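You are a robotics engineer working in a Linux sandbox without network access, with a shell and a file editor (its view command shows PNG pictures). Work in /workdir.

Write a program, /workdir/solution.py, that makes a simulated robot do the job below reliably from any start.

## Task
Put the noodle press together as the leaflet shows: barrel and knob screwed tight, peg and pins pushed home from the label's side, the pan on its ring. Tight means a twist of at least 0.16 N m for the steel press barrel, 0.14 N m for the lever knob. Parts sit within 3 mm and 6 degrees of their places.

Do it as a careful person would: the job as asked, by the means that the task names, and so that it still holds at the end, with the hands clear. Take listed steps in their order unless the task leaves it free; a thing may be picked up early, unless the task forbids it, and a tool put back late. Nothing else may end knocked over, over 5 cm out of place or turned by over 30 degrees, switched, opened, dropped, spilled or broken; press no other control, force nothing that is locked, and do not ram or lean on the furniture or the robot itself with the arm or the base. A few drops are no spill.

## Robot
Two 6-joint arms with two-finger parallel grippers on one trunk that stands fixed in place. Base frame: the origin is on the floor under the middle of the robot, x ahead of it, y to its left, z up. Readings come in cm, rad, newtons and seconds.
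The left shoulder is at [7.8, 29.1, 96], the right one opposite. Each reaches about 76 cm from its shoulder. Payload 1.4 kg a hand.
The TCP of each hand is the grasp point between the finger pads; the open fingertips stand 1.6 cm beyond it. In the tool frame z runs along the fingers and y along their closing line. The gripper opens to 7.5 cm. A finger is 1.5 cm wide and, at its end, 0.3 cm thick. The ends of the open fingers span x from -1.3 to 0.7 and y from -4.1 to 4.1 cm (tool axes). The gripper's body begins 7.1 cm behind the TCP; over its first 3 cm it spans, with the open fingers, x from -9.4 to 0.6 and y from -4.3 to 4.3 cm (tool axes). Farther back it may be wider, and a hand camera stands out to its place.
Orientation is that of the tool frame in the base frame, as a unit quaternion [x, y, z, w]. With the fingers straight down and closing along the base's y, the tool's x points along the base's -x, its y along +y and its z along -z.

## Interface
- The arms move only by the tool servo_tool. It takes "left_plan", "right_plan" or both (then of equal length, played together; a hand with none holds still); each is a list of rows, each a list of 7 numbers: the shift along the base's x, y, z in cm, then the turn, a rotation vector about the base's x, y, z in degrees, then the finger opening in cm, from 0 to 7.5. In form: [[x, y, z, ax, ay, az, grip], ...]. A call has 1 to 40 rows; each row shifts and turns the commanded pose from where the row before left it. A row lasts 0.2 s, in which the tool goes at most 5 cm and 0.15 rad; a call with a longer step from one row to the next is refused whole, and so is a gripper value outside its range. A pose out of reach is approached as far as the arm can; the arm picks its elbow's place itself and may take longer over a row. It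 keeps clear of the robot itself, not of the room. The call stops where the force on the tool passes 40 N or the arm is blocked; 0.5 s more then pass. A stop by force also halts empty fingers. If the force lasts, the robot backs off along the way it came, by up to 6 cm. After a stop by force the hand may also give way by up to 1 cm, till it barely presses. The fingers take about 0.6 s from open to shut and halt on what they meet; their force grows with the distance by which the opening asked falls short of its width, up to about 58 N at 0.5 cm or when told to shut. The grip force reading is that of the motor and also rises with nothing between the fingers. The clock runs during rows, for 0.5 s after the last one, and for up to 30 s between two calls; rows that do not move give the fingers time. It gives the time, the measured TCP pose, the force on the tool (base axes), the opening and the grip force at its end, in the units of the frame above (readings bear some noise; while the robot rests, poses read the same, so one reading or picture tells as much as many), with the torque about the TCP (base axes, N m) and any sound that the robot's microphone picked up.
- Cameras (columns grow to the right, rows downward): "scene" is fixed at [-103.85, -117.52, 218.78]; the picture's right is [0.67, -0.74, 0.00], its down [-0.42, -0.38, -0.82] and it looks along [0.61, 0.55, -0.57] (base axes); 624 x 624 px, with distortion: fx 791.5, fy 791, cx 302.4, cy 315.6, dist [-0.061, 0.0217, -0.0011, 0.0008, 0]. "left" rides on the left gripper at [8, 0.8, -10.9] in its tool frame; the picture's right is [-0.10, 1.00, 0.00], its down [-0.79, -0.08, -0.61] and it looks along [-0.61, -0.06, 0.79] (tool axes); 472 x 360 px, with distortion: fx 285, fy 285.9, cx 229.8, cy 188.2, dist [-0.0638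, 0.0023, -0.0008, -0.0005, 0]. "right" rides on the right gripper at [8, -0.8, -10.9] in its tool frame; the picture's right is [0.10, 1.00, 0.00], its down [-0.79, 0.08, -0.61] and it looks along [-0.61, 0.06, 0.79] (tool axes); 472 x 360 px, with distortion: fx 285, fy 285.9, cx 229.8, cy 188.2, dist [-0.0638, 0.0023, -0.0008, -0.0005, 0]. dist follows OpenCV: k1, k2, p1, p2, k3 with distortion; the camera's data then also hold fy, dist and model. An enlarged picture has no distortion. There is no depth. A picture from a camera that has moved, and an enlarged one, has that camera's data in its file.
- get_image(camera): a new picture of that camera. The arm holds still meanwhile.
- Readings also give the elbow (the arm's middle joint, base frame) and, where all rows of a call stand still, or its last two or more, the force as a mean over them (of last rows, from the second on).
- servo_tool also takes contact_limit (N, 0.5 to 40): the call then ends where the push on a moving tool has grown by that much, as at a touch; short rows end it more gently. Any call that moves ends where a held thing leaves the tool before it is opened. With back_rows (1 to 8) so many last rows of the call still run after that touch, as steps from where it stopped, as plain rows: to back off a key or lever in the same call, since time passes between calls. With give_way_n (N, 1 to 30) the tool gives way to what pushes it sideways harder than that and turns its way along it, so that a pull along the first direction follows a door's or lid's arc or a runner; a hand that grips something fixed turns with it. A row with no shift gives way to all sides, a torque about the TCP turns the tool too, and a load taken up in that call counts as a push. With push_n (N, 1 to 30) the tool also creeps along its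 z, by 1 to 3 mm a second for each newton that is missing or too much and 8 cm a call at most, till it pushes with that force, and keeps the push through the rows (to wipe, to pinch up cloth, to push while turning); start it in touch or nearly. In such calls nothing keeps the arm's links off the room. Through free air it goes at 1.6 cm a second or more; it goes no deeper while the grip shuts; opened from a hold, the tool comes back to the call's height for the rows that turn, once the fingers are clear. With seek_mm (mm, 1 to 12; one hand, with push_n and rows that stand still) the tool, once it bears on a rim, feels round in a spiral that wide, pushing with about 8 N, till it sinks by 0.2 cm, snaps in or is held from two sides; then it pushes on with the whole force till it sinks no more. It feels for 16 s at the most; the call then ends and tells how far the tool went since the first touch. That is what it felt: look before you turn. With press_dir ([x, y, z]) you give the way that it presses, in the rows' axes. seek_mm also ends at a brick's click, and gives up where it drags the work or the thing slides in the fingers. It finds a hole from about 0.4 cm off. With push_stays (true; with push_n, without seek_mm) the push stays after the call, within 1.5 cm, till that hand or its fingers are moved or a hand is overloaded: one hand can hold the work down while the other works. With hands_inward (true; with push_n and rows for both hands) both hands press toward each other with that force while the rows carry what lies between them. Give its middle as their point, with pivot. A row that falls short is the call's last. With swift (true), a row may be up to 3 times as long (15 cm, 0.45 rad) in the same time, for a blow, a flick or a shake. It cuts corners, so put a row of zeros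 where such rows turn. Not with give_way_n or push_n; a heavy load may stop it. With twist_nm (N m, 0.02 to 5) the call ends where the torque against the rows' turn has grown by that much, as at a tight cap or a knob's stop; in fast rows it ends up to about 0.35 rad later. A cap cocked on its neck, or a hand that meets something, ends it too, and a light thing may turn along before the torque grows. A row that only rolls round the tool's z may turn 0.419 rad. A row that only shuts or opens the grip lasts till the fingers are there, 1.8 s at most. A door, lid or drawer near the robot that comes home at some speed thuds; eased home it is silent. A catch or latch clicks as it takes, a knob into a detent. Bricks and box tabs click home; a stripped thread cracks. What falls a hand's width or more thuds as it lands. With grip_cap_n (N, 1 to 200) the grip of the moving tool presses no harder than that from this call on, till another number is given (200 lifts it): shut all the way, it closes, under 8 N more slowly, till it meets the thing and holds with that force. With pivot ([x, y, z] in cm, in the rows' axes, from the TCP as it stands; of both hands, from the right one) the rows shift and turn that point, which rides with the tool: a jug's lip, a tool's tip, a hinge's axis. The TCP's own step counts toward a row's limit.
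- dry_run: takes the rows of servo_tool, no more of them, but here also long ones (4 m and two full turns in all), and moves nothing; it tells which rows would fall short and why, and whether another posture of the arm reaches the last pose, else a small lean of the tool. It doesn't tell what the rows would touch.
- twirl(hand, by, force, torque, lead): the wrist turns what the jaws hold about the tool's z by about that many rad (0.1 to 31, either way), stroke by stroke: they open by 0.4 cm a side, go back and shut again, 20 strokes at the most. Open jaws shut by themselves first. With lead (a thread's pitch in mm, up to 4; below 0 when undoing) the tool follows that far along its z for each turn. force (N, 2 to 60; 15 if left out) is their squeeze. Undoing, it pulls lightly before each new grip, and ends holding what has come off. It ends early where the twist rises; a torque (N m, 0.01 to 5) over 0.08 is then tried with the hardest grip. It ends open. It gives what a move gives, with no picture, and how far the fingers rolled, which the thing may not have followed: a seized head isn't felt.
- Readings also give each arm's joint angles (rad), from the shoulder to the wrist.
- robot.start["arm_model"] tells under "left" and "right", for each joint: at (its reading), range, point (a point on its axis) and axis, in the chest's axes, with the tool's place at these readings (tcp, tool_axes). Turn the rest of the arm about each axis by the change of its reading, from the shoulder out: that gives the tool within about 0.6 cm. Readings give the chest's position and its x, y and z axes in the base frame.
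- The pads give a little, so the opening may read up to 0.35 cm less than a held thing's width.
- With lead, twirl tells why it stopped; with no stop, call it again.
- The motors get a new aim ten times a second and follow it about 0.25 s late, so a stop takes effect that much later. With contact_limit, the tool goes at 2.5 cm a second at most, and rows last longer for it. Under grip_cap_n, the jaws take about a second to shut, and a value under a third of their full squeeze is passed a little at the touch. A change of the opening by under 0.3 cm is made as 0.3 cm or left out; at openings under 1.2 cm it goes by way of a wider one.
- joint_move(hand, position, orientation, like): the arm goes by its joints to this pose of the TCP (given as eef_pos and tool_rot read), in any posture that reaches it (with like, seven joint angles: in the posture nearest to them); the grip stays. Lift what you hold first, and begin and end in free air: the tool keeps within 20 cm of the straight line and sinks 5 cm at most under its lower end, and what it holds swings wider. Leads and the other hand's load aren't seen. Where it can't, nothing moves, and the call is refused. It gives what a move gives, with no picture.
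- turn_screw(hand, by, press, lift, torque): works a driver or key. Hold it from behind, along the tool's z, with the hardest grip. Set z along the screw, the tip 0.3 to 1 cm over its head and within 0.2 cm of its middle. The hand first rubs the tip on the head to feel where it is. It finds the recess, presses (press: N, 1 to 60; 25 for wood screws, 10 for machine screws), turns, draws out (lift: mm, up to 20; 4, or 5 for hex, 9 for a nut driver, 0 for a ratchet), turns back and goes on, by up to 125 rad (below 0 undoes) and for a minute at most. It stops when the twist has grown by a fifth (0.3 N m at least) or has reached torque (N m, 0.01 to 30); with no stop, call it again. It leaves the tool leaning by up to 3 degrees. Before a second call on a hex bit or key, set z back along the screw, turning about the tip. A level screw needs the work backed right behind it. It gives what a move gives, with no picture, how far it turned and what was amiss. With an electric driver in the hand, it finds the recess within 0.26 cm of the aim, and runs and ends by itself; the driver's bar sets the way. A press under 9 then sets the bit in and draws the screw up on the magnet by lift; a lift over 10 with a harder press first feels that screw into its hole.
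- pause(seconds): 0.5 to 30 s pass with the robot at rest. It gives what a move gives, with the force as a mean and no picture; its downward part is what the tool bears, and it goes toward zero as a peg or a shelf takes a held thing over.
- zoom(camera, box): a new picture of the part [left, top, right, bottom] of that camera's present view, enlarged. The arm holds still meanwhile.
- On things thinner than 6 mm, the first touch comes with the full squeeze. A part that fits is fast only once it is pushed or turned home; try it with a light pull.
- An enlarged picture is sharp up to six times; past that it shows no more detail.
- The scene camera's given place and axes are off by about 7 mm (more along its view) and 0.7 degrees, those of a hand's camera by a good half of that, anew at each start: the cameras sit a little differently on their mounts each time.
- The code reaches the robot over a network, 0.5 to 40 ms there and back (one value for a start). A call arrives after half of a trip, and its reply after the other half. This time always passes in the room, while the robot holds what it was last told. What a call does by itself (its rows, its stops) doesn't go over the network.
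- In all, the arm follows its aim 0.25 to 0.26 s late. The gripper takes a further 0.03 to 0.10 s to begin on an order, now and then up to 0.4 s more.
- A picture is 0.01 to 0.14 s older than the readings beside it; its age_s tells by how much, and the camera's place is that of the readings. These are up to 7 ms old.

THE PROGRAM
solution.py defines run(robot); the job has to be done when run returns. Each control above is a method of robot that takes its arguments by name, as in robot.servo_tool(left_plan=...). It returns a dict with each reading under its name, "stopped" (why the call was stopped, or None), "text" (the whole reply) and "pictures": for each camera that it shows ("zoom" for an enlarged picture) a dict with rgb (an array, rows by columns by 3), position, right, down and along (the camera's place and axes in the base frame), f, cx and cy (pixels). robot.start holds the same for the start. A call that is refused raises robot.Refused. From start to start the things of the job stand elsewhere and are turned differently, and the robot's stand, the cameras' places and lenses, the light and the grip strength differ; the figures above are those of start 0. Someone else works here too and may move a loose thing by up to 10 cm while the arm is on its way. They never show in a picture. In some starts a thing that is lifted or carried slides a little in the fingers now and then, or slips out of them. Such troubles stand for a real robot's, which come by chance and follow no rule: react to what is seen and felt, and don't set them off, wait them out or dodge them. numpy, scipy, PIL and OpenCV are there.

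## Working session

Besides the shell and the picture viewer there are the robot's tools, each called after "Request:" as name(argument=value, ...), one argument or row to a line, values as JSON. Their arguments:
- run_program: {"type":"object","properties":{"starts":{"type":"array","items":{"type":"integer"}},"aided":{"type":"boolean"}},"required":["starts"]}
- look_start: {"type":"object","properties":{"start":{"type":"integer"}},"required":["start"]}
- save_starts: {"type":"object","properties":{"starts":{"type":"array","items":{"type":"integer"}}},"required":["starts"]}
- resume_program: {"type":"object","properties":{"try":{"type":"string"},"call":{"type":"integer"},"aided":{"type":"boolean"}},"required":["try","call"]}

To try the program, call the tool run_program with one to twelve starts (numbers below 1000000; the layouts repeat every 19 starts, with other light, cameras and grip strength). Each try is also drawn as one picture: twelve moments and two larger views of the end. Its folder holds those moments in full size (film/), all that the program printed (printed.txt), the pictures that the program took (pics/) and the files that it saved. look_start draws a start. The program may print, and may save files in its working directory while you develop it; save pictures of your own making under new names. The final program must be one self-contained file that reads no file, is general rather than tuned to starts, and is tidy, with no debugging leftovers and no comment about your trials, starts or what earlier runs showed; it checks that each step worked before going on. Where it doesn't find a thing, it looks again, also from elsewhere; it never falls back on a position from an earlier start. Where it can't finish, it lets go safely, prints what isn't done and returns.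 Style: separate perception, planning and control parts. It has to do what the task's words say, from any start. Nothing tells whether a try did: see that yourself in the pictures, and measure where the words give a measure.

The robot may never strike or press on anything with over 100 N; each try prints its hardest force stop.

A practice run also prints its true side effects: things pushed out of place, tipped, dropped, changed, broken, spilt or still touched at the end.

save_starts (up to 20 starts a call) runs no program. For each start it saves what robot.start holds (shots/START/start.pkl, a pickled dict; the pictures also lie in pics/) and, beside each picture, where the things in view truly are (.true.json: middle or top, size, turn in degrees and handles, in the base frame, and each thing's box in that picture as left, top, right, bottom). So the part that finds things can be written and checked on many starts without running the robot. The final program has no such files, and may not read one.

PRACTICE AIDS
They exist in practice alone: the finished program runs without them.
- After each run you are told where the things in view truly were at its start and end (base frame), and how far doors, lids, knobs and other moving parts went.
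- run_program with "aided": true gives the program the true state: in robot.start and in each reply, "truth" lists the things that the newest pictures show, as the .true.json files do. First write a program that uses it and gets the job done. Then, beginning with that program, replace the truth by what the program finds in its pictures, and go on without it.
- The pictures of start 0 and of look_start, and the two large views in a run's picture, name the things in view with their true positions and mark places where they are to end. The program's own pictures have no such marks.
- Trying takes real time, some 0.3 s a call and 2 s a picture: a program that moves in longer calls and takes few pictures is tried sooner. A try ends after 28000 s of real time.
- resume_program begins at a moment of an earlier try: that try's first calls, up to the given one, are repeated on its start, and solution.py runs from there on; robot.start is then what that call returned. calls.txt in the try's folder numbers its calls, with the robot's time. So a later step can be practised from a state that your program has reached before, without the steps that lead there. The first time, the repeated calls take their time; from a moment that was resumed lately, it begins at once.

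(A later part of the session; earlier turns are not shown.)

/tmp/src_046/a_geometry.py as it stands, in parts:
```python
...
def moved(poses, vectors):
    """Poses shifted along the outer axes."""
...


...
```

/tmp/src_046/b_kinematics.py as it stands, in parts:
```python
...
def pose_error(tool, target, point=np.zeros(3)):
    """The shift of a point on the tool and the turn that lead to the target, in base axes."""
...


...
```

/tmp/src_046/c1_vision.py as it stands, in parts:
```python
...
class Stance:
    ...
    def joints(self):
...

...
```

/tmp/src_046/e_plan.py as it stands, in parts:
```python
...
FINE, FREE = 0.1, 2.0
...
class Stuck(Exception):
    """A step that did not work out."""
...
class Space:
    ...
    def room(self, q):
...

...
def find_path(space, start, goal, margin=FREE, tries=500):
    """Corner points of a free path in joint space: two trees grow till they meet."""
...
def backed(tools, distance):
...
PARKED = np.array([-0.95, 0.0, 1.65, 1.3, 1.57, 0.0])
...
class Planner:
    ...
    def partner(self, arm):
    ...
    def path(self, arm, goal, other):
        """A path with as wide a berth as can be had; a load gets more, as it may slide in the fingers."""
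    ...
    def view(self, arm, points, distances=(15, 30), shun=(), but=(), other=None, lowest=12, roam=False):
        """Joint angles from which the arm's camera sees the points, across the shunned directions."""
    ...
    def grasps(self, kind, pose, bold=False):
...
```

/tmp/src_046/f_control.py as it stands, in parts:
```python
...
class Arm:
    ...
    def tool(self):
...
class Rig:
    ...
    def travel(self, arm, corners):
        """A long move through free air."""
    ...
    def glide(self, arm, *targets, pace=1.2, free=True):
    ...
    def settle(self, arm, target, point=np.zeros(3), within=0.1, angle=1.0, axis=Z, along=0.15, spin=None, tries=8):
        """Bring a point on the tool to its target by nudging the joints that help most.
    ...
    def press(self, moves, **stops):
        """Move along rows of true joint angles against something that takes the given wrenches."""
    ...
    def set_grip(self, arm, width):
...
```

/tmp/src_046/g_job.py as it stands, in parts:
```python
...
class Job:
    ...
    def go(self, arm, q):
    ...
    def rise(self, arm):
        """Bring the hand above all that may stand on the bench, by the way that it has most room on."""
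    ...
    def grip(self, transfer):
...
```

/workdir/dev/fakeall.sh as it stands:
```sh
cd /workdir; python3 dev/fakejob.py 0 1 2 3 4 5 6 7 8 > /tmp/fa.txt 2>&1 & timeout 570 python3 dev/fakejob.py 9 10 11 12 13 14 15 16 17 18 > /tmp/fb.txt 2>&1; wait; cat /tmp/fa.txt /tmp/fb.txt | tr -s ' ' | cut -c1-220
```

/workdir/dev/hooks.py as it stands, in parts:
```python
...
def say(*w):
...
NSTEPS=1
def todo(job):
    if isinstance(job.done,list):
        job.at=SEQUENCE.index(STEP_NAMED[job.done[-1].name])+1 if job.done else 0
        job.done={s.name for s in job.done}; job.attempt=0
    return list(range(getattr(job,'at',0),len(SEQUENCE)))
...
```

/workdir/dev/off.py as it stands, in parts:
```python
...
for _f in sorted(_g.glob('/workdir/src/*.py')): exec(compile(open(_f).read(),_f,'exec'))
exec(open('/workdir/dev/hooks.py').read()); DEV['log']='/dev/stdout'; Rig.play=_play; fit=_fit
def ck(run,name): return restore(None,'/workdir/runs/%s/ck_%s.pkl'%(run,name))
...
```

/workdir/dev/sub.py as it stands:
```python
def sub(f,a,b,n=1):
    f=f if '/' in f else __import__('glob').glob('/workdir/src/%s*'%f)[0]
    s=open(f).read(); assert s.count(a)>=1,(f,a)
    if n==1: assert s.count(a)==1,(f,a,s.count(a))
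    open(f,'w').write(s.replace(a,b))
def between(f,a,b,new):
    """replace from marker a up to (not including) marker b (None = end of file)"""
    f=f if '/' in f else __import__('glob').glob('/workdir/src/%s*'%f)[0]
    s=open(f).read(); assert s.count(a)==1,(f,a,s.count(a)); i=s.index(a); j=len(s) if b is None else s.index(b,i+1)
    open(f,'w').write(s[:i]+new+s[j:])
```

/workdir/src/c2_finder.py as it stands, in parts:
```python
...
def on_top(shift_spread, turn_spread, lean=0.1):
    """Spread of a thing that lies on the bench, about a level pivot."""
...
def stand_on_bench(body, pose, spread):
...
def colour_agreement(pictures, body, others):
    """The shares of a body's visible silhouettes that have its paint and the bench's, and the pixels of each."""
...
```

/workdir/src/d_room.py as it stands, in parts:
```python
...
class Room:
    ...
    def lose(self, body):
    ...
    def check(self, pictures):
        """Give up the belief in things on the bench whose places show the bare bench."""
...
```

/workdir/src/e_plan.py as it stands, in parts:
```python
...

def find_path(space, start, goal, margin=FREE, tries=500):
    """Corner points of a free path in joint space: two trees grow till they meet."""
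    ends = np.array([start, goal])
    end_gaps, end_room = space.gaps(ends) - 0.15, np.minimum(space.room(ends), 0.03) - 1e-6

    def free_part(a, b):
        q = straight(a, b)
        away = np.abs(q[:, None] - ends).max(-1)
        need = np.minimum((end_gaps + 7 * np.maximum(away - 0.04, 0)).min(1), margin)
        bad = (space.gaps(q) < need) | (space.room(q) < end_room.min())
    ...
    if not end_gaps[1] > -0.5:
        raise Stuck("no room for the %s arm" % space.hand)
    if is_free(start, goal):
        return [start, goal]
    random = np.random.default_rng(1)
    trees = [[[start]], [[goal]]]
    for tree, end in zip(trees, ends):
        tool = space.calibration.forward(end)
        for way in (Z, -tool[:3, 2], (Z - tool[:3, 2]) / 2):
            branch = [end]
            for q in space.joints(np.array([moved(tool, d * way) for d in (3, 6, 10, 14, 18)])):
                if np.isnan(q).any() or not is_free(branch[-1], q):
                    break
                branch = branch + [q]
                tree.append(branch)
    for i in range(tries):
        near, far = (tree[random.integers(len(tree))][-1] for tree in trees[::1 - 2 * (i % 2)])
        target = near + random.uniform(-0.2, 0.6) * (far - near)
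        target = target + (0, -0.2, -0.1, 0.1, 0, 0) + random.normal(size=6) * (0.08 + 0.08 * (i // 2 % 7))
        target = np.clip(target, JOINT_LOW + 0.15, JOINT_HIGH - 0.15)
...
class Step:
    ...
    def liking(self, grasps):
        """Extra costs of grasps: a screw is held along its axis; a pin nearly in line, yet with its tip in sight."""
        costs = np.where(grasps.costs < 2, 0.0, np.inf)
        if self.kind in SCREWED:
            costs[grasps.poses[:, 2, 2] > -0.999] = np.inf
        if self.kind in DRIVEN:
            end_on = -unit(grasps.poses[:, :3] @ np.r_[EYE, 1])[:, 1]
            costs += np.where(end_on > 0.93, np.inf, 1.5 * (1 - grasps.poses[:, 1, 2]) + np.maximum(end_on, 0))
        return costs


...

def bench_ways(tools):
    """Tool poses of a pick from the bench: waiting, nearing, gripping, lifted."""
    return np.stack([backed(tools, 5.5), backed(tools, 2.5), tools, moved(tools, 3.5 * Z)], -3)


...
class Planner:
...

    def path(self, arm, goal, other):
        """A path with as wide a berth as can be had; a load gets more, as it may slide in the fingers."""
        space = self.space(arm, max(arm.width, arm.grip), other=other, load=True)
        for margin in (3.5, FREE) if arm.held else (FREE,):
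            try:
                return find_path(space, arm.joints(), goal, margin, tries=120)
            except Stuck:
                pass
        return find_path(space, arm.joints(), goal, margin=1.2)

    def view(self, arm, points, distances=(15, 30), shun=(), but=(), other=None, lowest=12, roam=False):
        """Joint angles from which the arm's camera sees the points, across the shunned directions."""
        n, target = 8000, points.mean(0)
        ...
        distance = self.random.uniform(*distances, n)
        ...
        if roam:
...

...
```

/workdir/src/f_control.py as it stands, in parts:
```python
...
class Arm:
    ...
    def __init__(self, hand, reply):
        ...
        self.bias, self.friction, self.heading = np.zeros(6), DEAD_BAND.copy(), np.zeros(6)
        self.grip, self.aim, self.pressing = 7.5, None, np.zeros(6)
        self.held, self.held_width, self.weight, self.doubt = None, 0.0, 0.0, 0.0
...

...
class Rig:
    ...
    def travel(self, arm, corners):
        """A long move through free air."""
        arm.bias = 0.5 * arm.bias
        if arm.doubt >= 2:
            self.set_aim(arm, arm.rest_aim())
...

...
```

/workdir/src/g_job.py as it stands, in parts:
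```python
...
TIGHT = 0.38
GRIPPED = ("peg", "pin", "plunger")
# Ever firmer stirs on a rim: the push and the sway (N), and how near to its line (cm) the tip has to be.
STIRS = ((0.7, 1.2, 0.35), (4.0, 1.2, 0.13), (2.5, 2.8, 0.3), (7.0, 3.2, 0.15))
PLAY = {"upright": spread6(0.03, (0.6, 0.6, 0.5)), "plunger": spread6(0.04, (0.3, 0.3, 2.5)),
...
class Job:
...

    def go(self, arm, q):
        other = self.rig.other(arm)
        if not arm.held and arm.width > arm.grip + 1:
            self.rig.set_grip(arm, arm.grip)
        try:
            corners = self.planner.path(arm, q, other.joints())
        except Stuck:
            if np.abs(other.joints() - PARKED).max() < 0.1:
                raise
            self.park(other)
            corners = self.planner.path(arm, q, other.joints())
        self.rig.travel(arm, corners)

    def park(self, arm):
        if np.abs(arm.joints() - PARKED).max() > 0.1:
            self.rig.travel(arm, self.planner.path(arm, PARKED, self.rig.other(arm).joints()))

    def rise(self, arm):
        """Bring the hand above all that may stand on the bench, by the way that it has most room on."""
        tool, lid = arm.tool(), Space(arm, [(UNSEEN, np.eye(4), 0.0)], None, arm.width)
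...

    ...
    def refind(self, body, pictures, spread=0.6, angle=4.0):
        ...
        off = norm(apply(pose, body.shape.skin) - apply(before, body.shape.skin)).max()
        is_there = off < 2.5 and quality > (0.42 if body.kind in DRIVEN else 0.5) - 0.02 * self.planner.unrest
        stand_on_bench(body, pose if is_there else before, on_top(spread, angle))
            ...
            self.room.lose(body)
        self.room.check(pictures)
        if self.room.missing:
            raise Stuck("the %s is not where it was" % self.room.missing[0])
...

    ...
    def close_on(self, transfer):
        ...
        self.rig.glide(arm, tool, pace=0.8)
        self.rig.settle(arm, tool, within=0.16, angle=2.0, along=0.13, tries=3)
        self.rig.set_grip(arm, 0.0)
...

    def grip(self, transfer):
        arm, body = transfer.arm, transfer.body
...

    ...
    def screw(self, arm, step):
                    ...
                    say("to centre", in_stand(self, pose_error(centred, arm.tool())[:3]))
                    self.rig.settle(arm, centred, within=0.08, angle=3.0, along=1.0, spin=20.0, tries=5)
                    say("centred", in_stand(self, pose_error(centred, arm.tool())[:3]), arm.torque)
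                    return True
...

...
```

View /tmp/v.png

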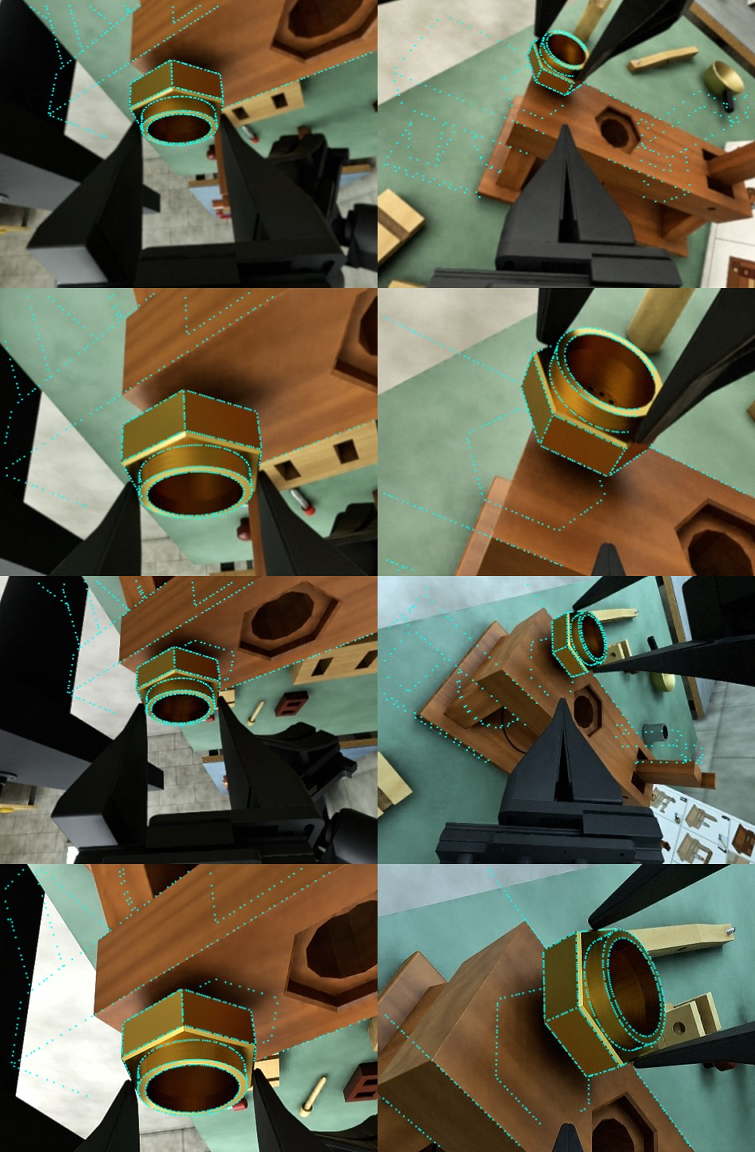

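```bash
cd /workdir && cat > /tmp/e8.py <<'EOF'
exec(open('/workdir/dev/sub.py').read())
between('g','    def go(self, arm, q):','    def rise(','''    def go(self, arm, q):
        """Travel to some joint angles; the other arm makes way if it has to and carries nothing."""
        other = self.rig.other(arm)
        if not arm.held and arm.width > arm.grip + 1:
            self.rig.set_grip(arm, arm.grip)
        try:
            corners = self.planner.path(arm, q)
        except Stuck:
            if other.held or is_parked(other):
                raise
            self.rig.travel(other, self.planner.path(other, PARKED))
            corners = self.planner.path(arm, q)
        self.rig.travel(arm, corners)

    def park(self, arm):
        if not is_parked(arm):
            self.go(arm, PARKED)

''')
between('e','    def path(self, arm, goal, other):','    def view(','''    def path(self, arm, goal):
        """A path with as wide a berth as can be had; a load gets more, as it may slide in the fingers."""
        space = self.space(arm, max(arm.width, arm.grip), other=self.partner(arm).joints(), load=True)
        for margin in (3.5, FREE) if arm.held else (FREE,):
            with contextlib.suppress(Stuck):
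                return find_path(space, arm.joints(), goal, margin, tries=120)
        return find_path(space, arm.joints(), goal, 1.2 - 0.15 * min(self.unrest, 4), arm.trail)

''')
sub('e','''def bench_ways(tools):''','''def is_parked(arm):
    return np.abs(arm.joints() - PARKED).max() < 0.1


def bench_ways(tools):''')
sub('e','''def find_path(space, start, goal, margin=FREE, tries=500):
    """Corner points of a free path in joint space: two trees grow till they meet."""''','''def find_path(space, start, goal, margin=FREE, trail=(), tries=500):
    """Corner points of a free path in joint space: two trees grow till they meet.

    Their first branches lead up, back, and along the trail by which the arm came."""''')
sub('e','''        for way in (Z, -tool[:3, 2], (Z - tool[:3, 2]) / 2):
            branch = [end]
            for q in space.joints(np.array([moved(tool, d * way) for d in (3, 6, 10, 14, 18)])):
''','''        ways = [[moved(tool, d * way) for d in (3, 6, 10, 14, 18)] for way in (Z, -tool[:3, 2], (Z - tool[:3, 2]) / 2)]
        for lead in (*space.joints(np.array(ways)), trail[::-1]):
            branch = [end]
            for q in lead:
''')
sub('f','self.grip, self.aim, self.pressing = 7.5, None, np.zeros(6)','self.grip, self.aim, self.pressing, self.trail = 7.5, None, np.zeros(6), []')
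sub('f','''        arm.bias = 0.5 * arm.bias
''','''        arm.bias, arm.trail = 0.5 * arm.bias, corners
''')
between('g','''        self.rig.settle(arm, tool, within=0.16''','    def grip(self','''        is_blocked = pose_error(arm.tool(), tool)[:3] @ tool[:3, 2] > 1.1
        if not is_blocked:
            self.rig.settle(arm, tool, within=0.16, angle=2.0, along=0.13, tries=3)
            self.rig.set_grip(arm, 0.0)
        say("grip", body.kind, arm.hand, arm.width, pose_error(arm.tool(), tool))
        if is_blocked or not max(transfer.width - 0.55, 0.3 * transfer.width) < arm.width < transfer.width + 0.3:
            self.rig.set_grip(arm, before)
            self.rig.glide(arm, backed(tool, 5.0))
            raise Stuck("missed the " + body.kind)

''')
between('g','''        is_there = off < 2.5''','''        self.room.check(pictures)
        if self.room.missing''','''        stand_on_bench(body, pose, on_top(spread, angle))
        paint, _, counts = colour_agreement(pictures, body, self.room.bodies)
        say("paint", body.kind, paint, sum(counts), quality)
        needed = (0.42 if body.kind in FAINT else 0.5) - 0.012 * self.attempt + 0.25 * (paint < 0.12 and sum(counts) > 150)
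        if off > 2.5 or quality < needed:
            stand_on_bench(body, before, on_top(spread, angle))
            self.room.lose(body)
''')
sub('g','GRIPPED = ("peg", "pin", "plunger")\n','GRIPPED = ("peg", "pin", "plunger")\nFAINT = ("peg", "pin", "barrel")\n')
sub('g','''                    self.rig.settle(arm, centred, within=0.08, angle=3.0, along=1.0, spin=20.0, tries=5)
''','''                    centred[2, 3] = arm.tool()[2, 3]
                    self.rig.settle(arm, centred, within=0.08, angle=3.0, along=0.4, spin=20.0, tries=5)
                    self.rig.press({arm: (np.tile(arm.joints(), (2, 1)), 2 * down)})
''')
sub('e','''            costs += np.where(end_on > 0.93, np.inf, 1.5 * (1 - grasps.poses[:, 1, 2]) + np.maximum(end_on, 0))''',
'''            in_line = grasps.poses[:, 1, 2]
            costs += np.where((end_on > 0.93) | (in_line < 0.12), np.inf, 1.5 * (1 - in_line) + np.maximum(end_on, 0))''')
sub('/workdir/dev/hooks.py',"def todo(job):\n","def todo(job):\n    for a in job.arms.values(): a.trail=getattr(a,'trail',[])\n")
EOF
python3 /tmp/e8.py; grep -n "planner.path\|\.path(" src/*.py dev/fake*.py; bash dev/fakeall.sh
```

```text
src/g_job.py:39:            corners = self.planner.path(arm, q)
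src/g_job.py:43:            self.rig.travel(other, self.planner.path(other, PARKED))
src/g_job.py:44:            corners = self.planner.path(arm, q)
0 FAIL die AttributeError("'NoneType' object has no attribute 'silhouette'")Traceback (most recent call last):
 File "/workdir/dev/fakejob.py", line 25, in <module>
 job.persist(job.install,step,tries=3)
 ~~~~~~~~~~~^^^^^^^^^^^^^^^^^^^^^^^^^^
 File "/workdir/src/g_job.py", line 840, in persist
 return action(*arguments)
 File "/workdir/src/g_job.py", line 816, in install
 arm = arm if arm and arm.held else self.fetch(step)
 ~~~~~~~~~~^^^^^^
 File "/workdir/src/g_job.py", line 369, in fetch
 self.place_stand()
 ~~~~~~~~~~~~~~~~^^
 File "/workdir/src/g_job.py", line 361, in place_stand
 self.relay(blocking[0], places)
 ~~~~~~~~~~^^^^^^^^^^^^^^^^^^^^^
 File "/workdir/src/g_job.py", line 311, in relay
 self.pick(transfer)
 ~~~~~~~~~^^^^^^^^^^
 File "/workdir/src/g_job.py", line 226, in pick
 self.grip(transfer)
 ~~~~~~~~~^^^^^^^^^^
 File "/workdir/src/g_job.py", line 211, in grip
 if self.refind(body, [self.rig.picture(arm.hand)]) > 1.5 or not self.planner.clearance(transfer) > needed:
 ~~~~~~~~~~~^^^^^^^^^^^^^^^^^^^^^^^^^^^^^^^^^^^^
 File "/workdir/src/g_job.py", line 178, in refind
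 paint, _, counts = colour_agreement(pictures, body, self.room.bodies)
 ~~~~~~~~~~~~~~~~^^^^^^^^^^^^^^^^^^^^^^^^^^^^^^^^^^
 File "/workdir/src/c2_finder.py", line 56, in colour_agreement
 mask = picture.silhouette(body.shape, picture.view_of(body))
 ^^^^^^^^^^^^^^^^^^
AttributeError: 'NoneType' object has no attribute 'silhouette'
 1s calls 2 sim 4 upri
1 FAIL die AttributeError("'NoneType' object has no attribute 'silhouette'")Traceback (most recent call last):
 File "/workdir/dev/fakejob.py", line 25, in <module>
 job.persist(job.install,step,tries=3)
 ~~~~~~~~~~~^^^^^^^^^^^^^^^^^^^^^^^^^^
 File "/workdir/src/g_job.py", line 840, in persist
 return action(*arguments)
 File "/workdir/src/g_job.py", line 816, in install
 arm = arm if arm and arm.held else self.fetch(step)
 ~~~~~~~~~~^^^^^^
 File "/workdir/src/g_job.py", line 369, in fetch
 self.place_stand()
 ~~~~~~~~~~~~~~~~^^
 File "/workdir/src/g_job.py", line 361, in place_stand
 self.relay(blocking[0], places)
 ~~~~~~~~~~^^^^^^^^^^^^^^^^^^^^^
 File "/workdir/src/g_job.py", line 311, in relay
 self.pick(transfer)
 ~~~~~~~~~^^^^^^^^^^
 File "/workdir/src/g_job.py", line 226, in pick
 self.grip(transfer)
 ~~~~~~~~~^^^^^^^^^^
 File "/workdir/src/g_job.py", line 211, in grip
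 if self.refind(body, [self.rig.picture(arm.hand)]) > 1.5 or not self.planner.clearance(transfer) > needed:
 ~~~~~~~~~~~^^^^^^^^^^^^^^^^^^^^^^^^^^^^^^^^^^^^
 File "/workdir/src/g_job.py", line 178, in refind
 paint, _, counts = colour_agreement(pictures, body, self.room.bodies)
 ~~~~~~~~~~~~~~~~^^^^^^^^^^^^^^^^^^^^^^^^^^^^^^^^^^
 File "/workdir/src/c2_finder.py", line 56, in colour_agreement
 mask = picture.silhouette(body.shape, picture.view_of(body))
 ^^^^^^^^^^^^^^^^^^
AttributeError: 'NoneType' object has no attribute 'silhouette'
 1s calls 2 sim 4 leve
2 FAIL die AttributeError("'NoneType' object has no attribute 'silhouette'")Traceback (most recent call last):
 File "/workdir/dev/fakejob.py", line 25, in <module>
 job.persist(job.install,step,tries=3)
 ~~~~~~~~~~~^^^^^^^^^^^^^^^^^^^^^^^^^^
 File "/workdir/src/g_job.py", line 840, in persist
 return action(*arguments)
 File "/workdir/src/g_job.py", line 816, in install
 arm = arm if arm and arm.held else self.fetch(step)
 ~~~~~~~~~~^^^^^^
 File "/workdir/src/g_job.py", line 369, in fetch
 self.place_stand()
 ~~~~~~~~~~~~~~~~^^
 File "/workdir/src/g_job.py", line 361, in place_stand
 self.relay(blocking[0], places)
 ~~~~~~~~~~^^^^^^^^^^^^^^^^^^^^^
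 File "/workdir/src/g_job.py", line 311, in relay
 self.pick(transfer)
 ~~~~~~~~~^^^^^^^^^^
 File "/workdir/src/g_job.py", line 226, in pick
 self.grip(transfer)
 ~~~~~~~~~^^^^^^^^^^
 File "/workdir/src/g_job.py", line 211, in grip
 if self.refind(body, [self.rig.picture(arm.hand)]) > 1.5 or not self.planner.clearance(transfer) > needed:
 ~~~~~~~~~~~^^^^^^^^^^^^^^^^^^^^^^^^^^^^^^^^^^^^
 File "/workdir/src/g_job.py", line 178, in refind
 paint, _, counts = colour_agreement(pictures, body, self.room.bodies)
 ~~~~~~~~~~~~~~~~^^^^^^^^^^^^^^^^^^^^^^^^^^^^^^^^^^
 File "/workdir/src/c2_finder.py", line 56, in colour_agreement
 mask = picture.silhouette(body.shape, picture.view_of(body))
 ^^^^^^^^^^^^^^^^^^
AttributeError: 'NoneType' object has no attribute 'silhouette'
 3s calls 1 sim 3 die
3 FAIL die AttributeError("'NoneType' object has no attribute 'silhouette'")Traceback (most recent call last):
 File "/workdir/dev/fakejob.py", line 25, in <module>
 job.persist(job.install,step,tries=3)
 ~~~~~~~~~~~^^^^^^^^^^^^^^^^^^^^^^^^^^
 File "/workdir/src/g_job.py", line 840, in persist
 return action(*arguments)
 File "/workdir/src/g_job.py", line 816, in install
 arm = arm if arm and arm.held else self.fetch(step)
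 ~~~~~~~~~~^^^^^^
 File "/workdir/src/g_job.py", line 369, in fetch
 self.place_stand()
 ~~~~~~~~~~~~~~~~^^
 File "/workdir/src/g_job.py", line 361, in place_stand
 self.relay(blocking[0], places)
 ~~~~~~~~~~^^^^^^^^^^^^^^^^^^^^^
 File "/workdir/src/g_job.py", line 311, in relay
 self.pick(transfer)
 ~~~~~~~~~^^^^^^^^^^
 File "/workdir/src/g_job.py", line 226, in pick
 self.grip(transfer)
 ~~~~~~~~~^^^^^^^^^^
 File "/workdir/src/g_job.py", line 211, in grip
 if self.refind(body, [self.rig.picture(arm.hand)]) > 1.5 or not self.planner.clearance(transfer) > needed:
 ~~~~~~~~~~~^^^^^^^^^^^^^^^^^^^^^^^^^^^^^^^^^^^^
 File "/workdir/src/g_job.py", line 178, in refind
 paint, _, counts = colour_agreement(pictures, body, self.room.bodies)
 ~~~~~~~~~~~~~~~~^^^^^^^^^^^^^^^^^^^^^^^^^^^^^^^^^^
 File "/workdir/src/c2_finder.py", line 56, in colour_agreement
 mask = picture.silhouette(body.shape, picture.view_of(body))
 ^^^^^^^^^^^^^^^^^^
AttributeError: 'NoneType' object has no attribute 'silhouette'
 2s calls 1 sim 3 die
4 FAIL die AttributeError("'NoneType' object has no attribute 'silhouette'")Traceback (most recent call last):
 File "/workdir/dev/fakejob.py", line 25, in <module>
 job.persist(job.install,step,tries=3)
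 ~~~~~~~~~~~^^^^^^^^^^^^^^^^^^^^^^^^^^
 File "/workdir/src/g_job.py", line 840, in persist
 return action(*arguments)
 File "/workdir/src/g_job.py", line 816, in install
 arm = arm if arm and arm.held else self.fetch(step)
 ~~~~~~~~~~^^^^^^
 File "/workdir/src/g_job.py", line 369, in fetch
 self.place_stand()
 ~~~~~~~~~~~~~~~~^^
 File "/workdir/src/g_job.py", line 361, in place_stand
 self.relay(blocking[0], places)
 ~~~~~~~~~~^^^^^^^^^^^^^^^^^^^^^
 File "/workdir/src/g_job.py", line 311, in relay
 self.pick(transfer)
 ~~~~~~~~~^^^^^^^^^^
 File "/workdir/src/g_job.py", line 226, in pick
 self.grip(transfer)
 ~~~~~~~~~^^^^^^^^^^
 File "/workdir/src/g_job.py", line 211, in grip
 if self.refind(body, [self.rig.picture(arm.hand)]) > 1.5 or not self.planner.clearance(transfer) > needed:
 ~~~~~~~~~~~^^^^^^^^^^^^^^^^^^^^^^^^^^^^^^^^^^^^
 File "/workdir/src/g_job.py", line 178, in refind
 paint, _, counts = colour_agreement(pictures, body, self.room.bodies)
 ~~~~~~~~~~~~~~~~^^^^^^^^^^^^^^^^^^^^^^^^^^^^^^^^^^
 File "/workdir/src/c2_finder.py", line 56, in colour_agreement
 mask = picture.silhouette(body.shape, picture.view_of(body))
 ^^^^^^^^^^^^^^^^^^
AttributeError: 'NoneType' object has no attribute 'silhouette'
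 2s calls 1 sim 3 die
5 FAIL die AttributeError("'NoneType' object has no attribute 'silhouette'")Traceback (most recent call last):
 File "/workdir/dev/fakejob.py", line 25, in <module>
 job.persist(job.install,step,tries=3)
 ~~~~~~~~~~~^^^^^^^^^^^^^^^^^^^^^^^^^^
 File "/workdir/src/g_job.py", line 840, in persist
 return action(*arguments)
 File "/workdir/src/g_job.py", line 816, in install
 arm = arm if arm and arm.held else self.fetch(step)
 ~~~~~~~~~~^^^^^^
 File "/workdir/src/g_job.py", line 369, in fetch
 self.place_stand()
 ~~~~~~~~~~~~~~~~^^
 File "/workdir/src/g_job.py", line 361, in place_stand
 self.relay(blocking[0], places)
 ~~~~~~~~~~^^^^^^^^^^^^^^^^^^^^^
 File "/workdir/src/g_job.py", line 311, in relay
 self.pick(transfer)
 ~~~~~~~~~^^^^^^^^^^
 File "/workdir/src/g_job.py", line 226, in pick
 self.grip(transfer)
 ~~~~~~~~~^^^^^^^^^^
 File "/workdir/src/g_job.py", line 211, in grip
 if self.refind(body, [self.rig.picture(arm.hand)]) > 1.5 or not self.planner.clearance(transfer) > needed:
 ~~~~~~~~~~~^^^^^^^^^^^^^^^^^^^^^^^^^^^^^^^^^^^^
 File "/workdir/src/g_job.py", line 178, in refind
 paint, _, counts = colour_agreement(pictures, body, self.room.bodies)
 ~~~~~~~~~~~~~~~~^^^^^^^^^^^^^^^^^^^^^^^^^^^^^^^^^^
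 File "/workdir/src/c2_finder.py", line 56, in colour_agreement
 mask = picture.silhouette(body.shape, picture.view_of(body))
 ^^^^^^^^^^^^^^^^^^
AttributeError: 'NoneType' object has no attribute 'silhouette'
 1s calls 2 sim 6 leve
6 FAIL die AttributeError("'NoneType' object has no attribute 'silhouette'")Traceback (most recent call last):
 File "/workdir/dev/fakejob.py", line 25, in <module>
 job.persist(job.install,step,tries=3)
 ~~~~~~~~~~~^^^^^^^^^^^^^^^^^^^^^^^^^^
 File "/workdir/src/g_job.py", line 840, in persist
 return action(*arguments)
 File "/workdir/src/g_job.py", line 816, in install
 arm = arm if arm and arm.held else self.fetch(step)
 ~~~~~~~~~~^^^^^^
 File "/workdir/src/g_job.py", line 369, in fetch
 self.place_stand()
 ~~~~~~~~~~~~~~~~^^
 File "/workdir/src/g_job.py", line 361, in place_stand
 self.relay(blocking[0], places)
 ~~~~~~~~~~^^^^^^^^^^^^^^^^^^^^^
 File "/workdir/src/g_job.py", line 311, in relay
 self.pick(transfer)
 ~~~~~~~~~^^^^^^^^^^
 File "/workdir/src/g_job.py", line 226, in pick
 self.grip(transfer)
 ~~~~~~~~~^^^^^^^^^^
 File "/workdir/src/g_job.py", line 211, in grip
 if self.refind(body, [self.rig.picture(arm.hand)]) > 1.5 or not self.planner.clearance(transfer) > needed:
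 ~~~~~~~~~~~^^^^^^^^^^^^^^^^^^^^^^^^^^^^^^^^^^^^
 File "/workdir/src/g_job.py", line 178, in refind
 paint, _, counts = colour_agreement(pictures, body, self.room.bodies)
 ~~~~~~~~~~~~~~~~^^^^^^^^^^^^^^^^^^^^^^^^^^^^^^^^^^
 File "/workdir/src/c2_finder.py", line 56, in colour_agreement
 mask = picture.silhouette(body.shape, picture.view_of(body))
 ^^^^^^^^^^^^^^^^^^
AttributeError: 'NoneType' object has no attribute 'silhouette'
 2s calls 1 sim 3 die
7 FAIL die AttributeError("'NoneType' object has no attribute 'silhouette'")Traceback (most recent call last):
 File "/workdir/dev/fakejob.py", line 25, in <module>
 job.persist(job.install,step,tries=3)
 ~~~~~~~~~~~^^^^^^^^^^^^^^^^^^^^^^^^^^
 File "/workdir/src/g_job.py", line 840, in persist
 return action(*arguments)
 File "/workdir/src/g_job.py", line 816, in install
 arm = arm if arm and arm.held else self.fetch(step)
 ~~~~~~~~~~^^^^^^
 File "/workdir/src/g_job.py", line 369, in fetch
 self.place_stand()
 ~~~~~~~~~~~~~~~~^^
 File "/workdir/src/g_job.py", line 361, in place_stand
 self.relay(blocking[0], places)
 ~~~~~~~~~~^^^^^^^^^^^^^^^^^^^^^
 File "/workdir/src/g_job.py", line 311, in relay
 self.pick(transfer)
 ~~~~~~~~~^^^^^^^^^^
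 File "/workdir/src/g_job.py", line 226, in pick
 self.grip(transfer)
 ~~~~~~~~~^^^^^^^^^^
 File "/workdir/src/g_job.py", line 211, in grip
 if self.refind(body, [self.rig.picture(arm.hand)]) > 1.5 or not self.planner.clearance(transfer) > needed:
 ~~~~~~~~~~~^^^^^^^^^^^^^^^^^^^^^^^^^^^^^^^^^^^^
 File "/workdir/src/g_job.py", line 178, in refind
 paint, _, counts = colour_agreement(pictures, body, self.room.bodies)
 ~~~~~~~~~~~~~~~~^^^^^^^^^^^^^^^^^^^^^^^^^^^^^^^^^^
 File "/workdir/src/c2_finder.py", line 56, in colour_agreement
 mask = picture.silhouette(body.shape, picture.view_of(body))
 ^^^^^^^^^^^^^^^^^^
AttributeError: 'NoneType' object has no attribute 'silhouette'
 1s calls 2 sim 5 leve
8 FAIL die AttributeError("'NoneType' object has no attribute 'silhouette'")Traceback (most recent call last):
 File "/workdir/dev/fakejob.py", line 25, in <module>
 job.persist(job.install,step,tries=3)
 ~~~~~~~~~~~^^^^^^^^^^^^^^^^^^^^^^^^^^
 File "/workdir/src/g_job.py", line 840, in persist
 return action(*arguments)
 File "/workdir/src/g_job.py", line 816, in install
 arm = arm if arm and arm.held else self.fetch(step)
 ~~~~~~~~~~^^^^^^
 File "/workdir/src/g_job.py", line 369, in fetch
 self.place_stand()
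 ~~~~~~~~~~~~~~~~^^
 File "/workdir/src/g_job.py", line 361, in place_stand
 self.relay(blocking[0], places)
 ~~~~~~~~~~^^^^^^^^^^^^^^^^^^^^^
 File "/workdir/src/g_job.py", line 311, in relay
 self.pick(transfer)
 ~~~~~~~~~^^^^^^^^^^
 File "/workdir/src/g_job.py", line 226, in pick
 self.grip(transfer)
 ~~~~~~~~~^^^^^^^^^^
 File "/workdir/src/g_job.py", line 211, in grip
 if self.refind(body, [self.rig.picture(arm.hand)]) > 1.5 or not self.planner.clearance(transfer) > needed:
 ~~~~~~~~~~~^^^^^^^^^^^^^^^^^^^^^^^^^^^^^^^^^^^^
 File "/workdir/src/g_job.py", line 178, in refind
 paint, _, counts = colour_agreement(pictures, body, self.room.bodies)
 ~~~~~~~~~~~~~~~~^^^^^^^^^^^^^^^^^^^^^^^^^^^^^^^^^^
 File "/workdir/src/c2_finder.py", line 56, in colour_agreement
 mask = picture.silhouette(body.shape, picture.view_of(body))
 ^^^^^^^^^^^^^^^^^^
AttributeError: 'NoneType' object has no attribute 'silhouette'
 1s calls 2 sim 5 leve
9 FAIL die AttributeError("'NoneType' object has no attribute 'silhouette'")Traceback (most recent call last):
 File "/workdir/dev/fakejob.py", line 25, in <module>
 job.persist(job.install,step,tries=3)
 ~~~~~~~~~~~^^^^^^^^^^^^^^^^^^^^^^^^^^
 File "/workdir/src/g_job.py", line 840, in persist
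 return action(*arguments)
 File "/workdir/src/g_job.py", line 816, in install
 arm = arm if arm and arm.held else self.fetch(step)
 ~~~~~~~~~~^^^^^^
 File "/workdir/src/g_job.py", line 369, in fetch
 self.place_stand()
 ~~~~~~~~~~~~~~~~^^
 File "/workdir/src/g_job.py", line 361, in place_stand
 self.relay(blocking[0], places)
 ~~~~~~~~~~^^^^^^^^^^^^^^^^^^^^^
 File "/workdir/src/g_job.py", line 311, in relay
 self.pick(transfer)
 ~~~~~~~~~^^^^^^^^^^
 File "/workdir/src/g_job.py", line 226, in pick
 self.grip(transfer)
 ~~~~~~~~~^^^^^^^^^^
 File "/workdir/src/g_job.py", line 211, in grip
 if self.refind(body, [self.rig.picture(arm.hand)]) > 1.5 or not self.planner.clearance(transfer) > needed:
 ~~~~~~~~~~~^^^^^^^^^^^^^^^^^^^^^^^^^^^^^^^^^^^^
 File "/workdir/src/g_job.py", line 178, in refind
 paint, _, counts = colour_agreement(pictures, body, self.room.bodies)
 ~~~~~~~~~~~~~~~~^^^^^^^^^^^^^^^^^^^^^^^^^^^^^^^^^^
 File "/workdir/src/c2_finder.py", line 56, in colour_agreement
 mask = picture.silhouette(body.shape, picture.view_of(body))
 ^^^^^^^^^^^^^^^^^^
AttributeError: 'NoneType' object has no attribute 'silhouette'
 1s calls 2 sim 5 knob
10 FAIL die AttributeError("'NoneType' object has no attribute 'silhouette'")Traceback (most recent call last):
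 File "/workdir/dev/fakejob.py", line 25, in <module>
 job.persist(job.install,step,tries=3)
 ~~~~~~~~~~~^^^^^^^^^^^^^^^^^^^^^^^^^^
 File "/workdir/src/g_job.py", line 840, in persist
 return action(*arguments)
 File "/workdir/src/g_job.py", line 816, in install
 arm = arm if arm and arm.held else self.fetch(step)
 ~~~~~~~~~~^^^^^^
 File "/workdir/src/g_job.py", line 369, in fetch
 self.place_stand()
 ~~~~~~~~~~~~~~~~^^
 File "/workdir/src/g_job.py", line 361, in place_stand
 self.relay(blocking[0], places)
 ~~~~~~~~~~^^^^^^^^^^^^^^^^^^^^^
 File "/workdir/src/g_job.py", line 311, in relay
 self.pick(transfer)
 ~~~~~~~~~^^^^^^^^^^
 File "/workdir/src/g_job.py", line 226, in pick
 self.grip(transfer)
 ~~~~~~~~~^^^^^^^^^^
 File "/workdir/src/g_job.py", line 211, in grip
 if self.refind(body, [self.rig.picture(arm.hand)]) > 1.5 or not self.planner.clearance(transfer) > needed:
 ~~~~~~~~~~~^^^^^^^^^^^^^^^^^^^^^^^^^^^^^^^^^^^^
 File "/workdir/src/g_job.py", line 178, in refind
 paint, _, counts = colour_agreement(pictures, body, self.room.bodies)
 ~~~~~~~~~~~~~~~~^^^^^^^^^^^^^^^^^^^^^^^^^^^^^^^^^^
 File "/workdir/src/c2_finder.py", line 56, in colour_agreement
 mask = picture.silhouette(body.shape, picture.view_of(body))
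 ^^^^^^^^^^^^^^^^^^
AttributeError: 'NoneType' object has no attribute 'silhouette'
 1s calls 2 sim 4 upri
11 FAIL die AttributeError("'NoneType' object has no attribute 'silhouette'")Traceback (most recent call last):
 File "/workdir/dev/fakejob.py", line 25, in <module>
 job.persist(job.install,step,tries=3)
 ~~~~~~~~~~~^^^^^^^^^^^^^^^^^^^^^^^^^^
 File "/workdir/src/g_job.py", line 840, in persist
 return action(*arguments)
 File "/workdir/src/g_job.py", line 816, in install
 arm = arm if arm and arm.held else self.fetch(step)
 ~~~~~~~~~~^^^^^^
 File "/workdir/src/g_job.py", line 369, in fetch
 self.place_stand()
 ~~~~~~~~~~~~~~~~^^
 File "/workdir/src/g_job.py", line 361, in place_stand
 self.relay(blocking[0], places)
 ~~~~~~~~~~^^^^^^^^^^^^^^^^^^^^^
 File "/workdir/src/g_job.py", line 311, in relay
 self.pick(transfer)
 ~~~~~~~~~^^^^^^^^^^
 File "/workdir/src/g_job.py", line 226, in pick
 self.grip(transfer)
 ~~~~~~~~~^^^^^^^^^^
 File "/workdir/src/g_job.py", line 211, in grip
 if self.refind(body, [self.rig.picture(arm.hand)]) > 1.5 or not self.planner.clearance(transfer) > needed:
 ~~~~~~~~~~~^^^^^^^^^^^^^^^^^^^^^^^^^^^^^^^^^^^^
 File "/workdir/src/g_job.py", line 178, in refind
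 paint, _, counts = colour_agreement(pictures, body, self.room.bodies)
 ~~~~~~~~~~~~~~~~^^^^^^^^^^^^^^^^^^^^^^^^^^^^^^^^^^
 File "/workdir/src/c2_finder.py", line 56, in colour_agreement
 mask = picture.silhouette(body.shape, picture.view_of(body))
 ^^^^^^^^^^^^^^^^^^
AttributeError: 'NoneType' object has no attribute 'silhouette'
 3s calls 1 sim 4 die
12 FAIL die AttributeError("'NoneType' object has no attribute 'silhouette'")Traceback (most recent call last):
 File "/workdir/dev/fakejob.py", line 25, in <module>
 job.persist(job.install,step,tries=3)
 ~~~~~~~~~~~^^^^^^^^^^^^^^^^^^^^^^^^^^
 File "/workdir/src/g_job.py", line 840, in persist
 return action(*arguments)
 File "/workdir/src/g_job.py", line 816, in install
 arm = arm if arm and arm.held else self.fetch(step)
 ~~~~~~~~~~^^^^^^
 File "/workdir/src/g_job.py", line 369, in fetch
 self.place_stand()
 ~~~~~~~~~~~~~~~~^^
 File "/workdir/src/g_job.py", line 361, in place_stand
 self.relay(blocking[0], places)
 ~~~~~~~~~~^^^^^^^^^^^^^^^^^^^^^
 File "/workdir/src/g_job.py", line 311, in relay
 self.pick(transfer)
 ~~~~~~~~~^^^^^^^^^^
 File "/workdir/src/g_job.py", line 226, in pick
 self.grip(transfer)
 ~~~~~~~~~^^^^^^^^^^
 File "/workdir/src/g_job.py", line 211, in grip
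 if self.refind(body, [self.rig.picture(arm.hand)]) > 1.5 or not self.planner.clearance(transfer) > needed:
 ~~~~~~~~~~~^^^^^^^^^^^^^^^^^^^^^^^^^^^^^^^^^^^^
 File "/workdir/src/g_job.py", line 178, in refind
 paint, _, counts = colour_agreement(pictures, body, self.room.bodies)
 ~~~~~~~~~~~~~~~~^^^^^^^^^^^^^^^^^^^^^^^^^^^^^^^^^^
 File "/workdir/src/c2_finder.py", line 56, in colour_agreement
 mask = picture.silhouette(body.shape, picture.view_of(body))
 ^^^^^^^^^^^^^^^^^^
AttributeError: 'NoneType' object has no attribute 'silhouette'
 2s calls 2 sim 4 plun
13 FAIL die AttributeError("'NoneType' object has no attribute 'silhouette'")Traceback (most recent call last):
 File "/workdir/dev/fakejob.py", line 25, in <module>
 job.persist(job.install,step,tries=3)
 ~~~~~~~~~~~^^^^^^^^^^^^^^^^^^^^^^^^^^
 File "/workdir/src/g_job.py", line 840, in persist
 return action(*arguments)
 File "/workdir/src/g_job.py", line 816, in install
 arm = arm if arm and arm.held else self.fetch(step)
 ~~~~~~~~~~^^^^^^
 File "/workdir/src/g_job.py", line 369, in fetch
 self.place_stand()
 ~~~~~~~~~~~~~~~~^^
 File "/workdir/src/g_job.py", line 361, in place_stand
 self.relay(blocking[0], places)
 ~~~~~~~~~~^^^^^^^^^^^^^^^^^^^^^
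 File "/workdir/src/g_job.py", line 311, in relay
 self.pick(transfer)
 ~~~~~~~~~^^^^^^^^^^
 File "/workdir/src/g_job.py", line 226, in pick
 self.grip(transfer)
 ~~~~~~~~~^^^^^^^^^^
 File "/workdir/src/g_job.py", line 211, in grip
 if self.refind(body, [self.rig.picture(arm.hand)]) > 1.5 or not self.planner.clearance(transfer) > needed:
 ~~~~~~~~~~~^^^^^^^^^^^^^^^^^^^^^^^^^^^^^^^^^^^^
 File "/workdir/src/g_job.py", line 178, in refind
 paint, _, counts = colour_agreement(pictures, body, self.room.bodies)
 ~~~~~~~~~~~~~~~~^^^^^^^^^^^^^^^^^^^^^^^^^^^^^^^^^^
 File "/workdir/src/c2_finder.py", line 56, in colour_agreement
 mask = picture.silhouette(body.shape, picture.view_of(body))
 ^^^^^^^^^^^^^^^^^^
AttributeError: 'NoneType' object has no attribute 'silhouette'
 1s calls 2 sim 5 leve!
14 FAIL die AttributeError("'NoneType' object has no attribute 'silhouette'")Traceback (most recent call last):
 File "/workdir/dev/fakejob.py", line 25, in <module>
 job.persist(job.install,step,tries=3)
 ~~~~~~~~~~~^^^^^^^^^^^^^^^^^^^^^^^^^^
 File "/workdir/src/g_job.py", line 840, in persist
 return action(*arguments)
 File "/workdir/src/g_job.py", line 816, in install
 arm = arm if arm and arm.held else self.fetch(step)
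 ~~~~~~~~~~^^^^^^
 File "/workdir/src/g_job.py", line 369, in fetch
 self.place_stand()
 ~~~~~~~~~~~~~~~~^^
 File "/workdir/src/g_job.py", line 361, in place_stand
 self.relay(blocking[0], places)
 ~~~~~~~~~~^^^^^^^^^^^^^^^^^^^^^
 File "/workdir/src/g_job.py", line 311, in relay
 self.pick(transfer)
 ~~~~~~~~~^^^^^^^^^^
 File "/workdir/src/g_job.py", line 226, in pick
 self.grip(transfer)
 ~~~~~~~~~^^^^^^^^^^
 File "/workdir/src/g_job.py", line 211, in grip
 if self.refind(body, [self.rig.picture(arm.hand)]) > 1.5 or not self.planner.clearance(transfer) > needed:
 ~~~~~~~~~~~^^^^^^^^^^^^^^^^^^^^^^^^^^^^^^^^^^^^
 File "/workdir/src/g_job.py", line 178, in refind
 paint, _, counts = colour_agreement(pictures, body, self.room.bodies)
 ~~~~~~~~~~~~~~~~^^^^^^^^^^^^^^^^^^^^^^^^^^^^^^^^^^
 File "/workdir/src/c2_finder.py", line 56, in colour_agreement
 mask = picture.silhouette(body.shape, picture.view_of(body))
 ^^^^^^^^^^^^^^^^^^
AttributeError: 'NoneType' object has no attribute 'silhouette'
 1s calls 2 sim 4 upri
15 FAIL die AttributeError("'NoneType' object has no attribute 'silhouette'")Traceback (most recent call last):
 File "/workdir/dev/fakejob.py", line 25, in <module>
 job.persist(job.install,step,tries=3)
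 ~~~~~~~~~~~^^^^^^^^^^^^^^^^^^^^^^^^^^
 File "/workdir/src/g_job.py", line 840, in persist
 return action(*arguments)
 File "/workdir/src/g_job.py", line 816, in install
 arm = arm if arm and arm.held else self.fetch(step)
 ~~~~~~~~~~^^^^^^
 File "/workdir/src/g_job.py", line 369, in fetch
 self.place_stand()
 ~~~~~~~~~~~~~~~~^^
 File "/workdir/src/g_job.py", line 361, in place_stand
 self.relay(blocking[0], places)
 ~~~~~~~~~~^^^^^^^^^^^^^^^^^^^^^
 File "/workdir/src/g_job.py", line 311, in relay
 self.pick(transfer)
 ~~~~~~~~~^^^^^^^^^^
 File "/workdir/src/g_job.py", line 226, in pick
 self.grip(transfer)
 ~~~~~~~~~^^^^^^^^^^
 File "/workdir/src/g_job.py", line 211, in grip
 if self.refind(body, [self.rig.picture(arm.hand)]) > 1.5 or not self.planner.clearance(transfer) > needed:
 ~~~~~~~~~~~^^^^^^^^^^^^^^^^^^^^^^^^^^^^^^^^^^^^
 File "/workdir/src/g_job.py", line 178, in refind
 paint, _, counts = colour_agreement(pictures, body, self.room.bodies)
 ~~~~~~~~~~~~~~~~^^^^^^^^^^^^^^^^^^^^^^^^^^^^^^^^^^
 File "/workdir/src/c2_finder.py", line 56, in colour_agreement
 mask = picture.silhouette(body.shape, picture.view_of(body))
 ^^^^^^^^^^^^^^^^^^
AttributeError: 'NoneType' object has no attribute 'silhouette'
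 2s calls 1 sim 3 die
16 FAIL die AttributeError("'NoneType' object has no attribute 'silhouette'")Traceback (most recent call last):
 File "/workdir/dev/fakejob.py", line 25, in <module>
 job.persist(job.install,step,tries=3)
 ~~~~~~~~~~~^^^^^^^^^^^^^^^^^^^^^^^^^^
 File "/workdir/src/g_job.py", line 840, in persist
 return action(*arguments)
 File "/workdir/src/g_job.py", line 816, in install
 arm = arm if arm and arm.held else self.fetch(step)
 ~~~~~~~~~~^^^^^^
 File "/workdir/src/g_job.py", line 369, in fetch
 self.place_stand()
 ~~~~~~~~~~~~~~~~^^
 File "/workdir/src/g_job.py", line 361, in place_stand
 self.relay(blocking[0], places)
 ~~~~~~~~~~^^^^^^^^^^^^^^^^^^^^^
 File "/workdir/src/g_job.py", line 311, in relay
 self.pick(transfer)
 ~~~~~~~~~^^^^^^^^^^
 File "/workdir/src/g_job.py", line 226, in pick
 self.grip(transfer)
 ~~~~~~~~~^^^^^^^^^^
 File "/workdir/src/g_job.py", line 211, in grip
 if self.refind(body, [self.rig.picture(arm.hand)]) > 1.5 or not self.planner.clearance(transfer) > needed:
 ~~~~~~~~~~~^^^^^^^^^^^^^^^^^^^^^^^^^^^^^^^^^^^^
 File "/workdir/src/g_job.py", line 178, in refind
 paint, _, counts = colour_agreement(pictures, body, self.room.bodies)
 ~~~~~~~~~~~~~~~~^^^^^^^^^^^^^^^^^^^^^^^^^^^^^^^^^^
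 File "/workdir/src/c2_finder.py", line 56, in colour_agreement
 mask = picture.silhouette(body.shape, picture.view_of(body))
 ^^^^^^^^^^^^^^^^^^
AttributeError: 'NoneType' object has no attribute 'silhouette'
 1s calls 2 sim 5 leve
17 FAIL die AttributeError("'NoneType' object has no attribute 'silhouette'")Traceback (most recent call last):
 File "/workdir/dev/fakejob.py", line 25, in <module>
 job.persist(job.install,step,tries=3)
 ~~~~~~~~~~~^^^^^^^^^^^^^^^^^^^^^^^^^^
 File "/workdir/src/g_job.py", line 840, in persist
 return action(*arguments)
 File "/workdir/src/g_job.py", line 816, in install
 arm = arm if arm and arm.held else self.fetch(step)
 ~~~~~~~~~~^^^^^^
 File "/workdir/src/g_job.py", line 369, in fetch
 self.place_stand()
 ~~~~~~~~~~~~~~~~^^
 File "/workdir/src/g_job.py", line 361, in place_stand
 self.relay(blocking[0], places)
 ~~~~~~~~~~^^^^^^^^^^^^^^^^^^^^^
 File "/workdir/src/g_job.py", line 311, in relay
 self.pick(transfer)
 ~~~~~~~~~^^^^^^^^^^
 File "/workdir/src/g_job.py", line 226, in pick
 self.grip(transfer)
 ~~~~~~~~~^^^^^^^^^^
 File "/workdir/src/g_job.py", line 211, in grip
 if self.refind(body, [self.rig.picture(arm.hand)]) > 1.5 or not self.planner.clearance(transfer) > needed:
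 ~~~~~~~~~~~^^^^^^^^^^^^^^^^^^^^^^^^^^^^^^^^^^^^
 File "/workdir/src/g_job.py", line 178, in refind
 paint, _, counts = colour_agreement(pictures, body, self.room.bodies)
 ~~~~~~~~~~~~~~~~^^^^^^^^^^^^^^^^^^^^^^^^^^^^^^^^^^
 File "/workdir/src/c2_finder.py", line 56, in colour_agreement
 mask = picture.silhouette(body.shape, picture.view_of(body))
 ^^^^^^^^^^^^^^^^^^
AttributeError: 'NoneType' object has no attribute 'silhouette'
 2s calls 1 sim 5 die
18 FAIL die AttributeError("'NoneType' object has no attribute 'silhouette'")Traceback (most recent call last):
 File "/workdir/dev/fakejob.py", line 25, in <module>
 job.persist(job.install,step,tries=3)
 ~~~~~~~~~~~^^^^^^^^^^^^^^^^^^^^^^^^^^
 File "/workdir/src/g_job.py", line 840, in persist
 return action(*arguments)
 File "/workdir/src/g_job.py", line 816, in install
 arm = arm if arm and arm.held else self.fetch(step)
 ~~~~~~~~~~^^^^^^
 File "/workdir/src/g_job.py", line 369, in fetch
 self.place_stand()
 ~~~~~~~~~~~~~~~~^^
 File "/workdir/src/g_job.py", line 361, in place_stand
 self.relay(blocking[0], places)
 ~~~~~~~~~~^^^^^^^^^^^^^^^^^^^^^
 File "/workdir/src/g_job.py", line 311, in relay
 self.pick(transfer)
 ~~~~~~~~~^^^^^^^^^^
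 File "/workdir/src/g_job.py", line 226, in pick
 self.grip(transfer)
 ~~~~~~~~~^^^^^^^^^^
 File "/workdir/src/g_job.py", line 211, in grip
 if self.refind(body, [self.rig.picture(arm.hand)]) > 1.5 or not self.planner.clearance(transfer) > needed:
 ~~~~~~~~~~~^^^^^^^^^^^^^^^^^^^^^^^^^^^^^^^^^^^^
 File "/workdir/src/g_job.py", line 178, in refind
 paint, _, counts = colour_agreement(pictures, body, self.room.bodies)
 ~~~~~~~~~~~~~~~~^^^^^^^^^^^^^^^^^^^^^^^^^^^^^^^^^^
 File "/workdir/src/c2_finder.py", line 56, in colour_agreement
 mask = picture.silhouette(body.shape, picture.view_of(body))
 ^^^^^^^^^^^^^^^^^^
AttributeError: 'NoneType' object has no attribute 'silhouette'
 1s calls 2 sim 5 leve
```

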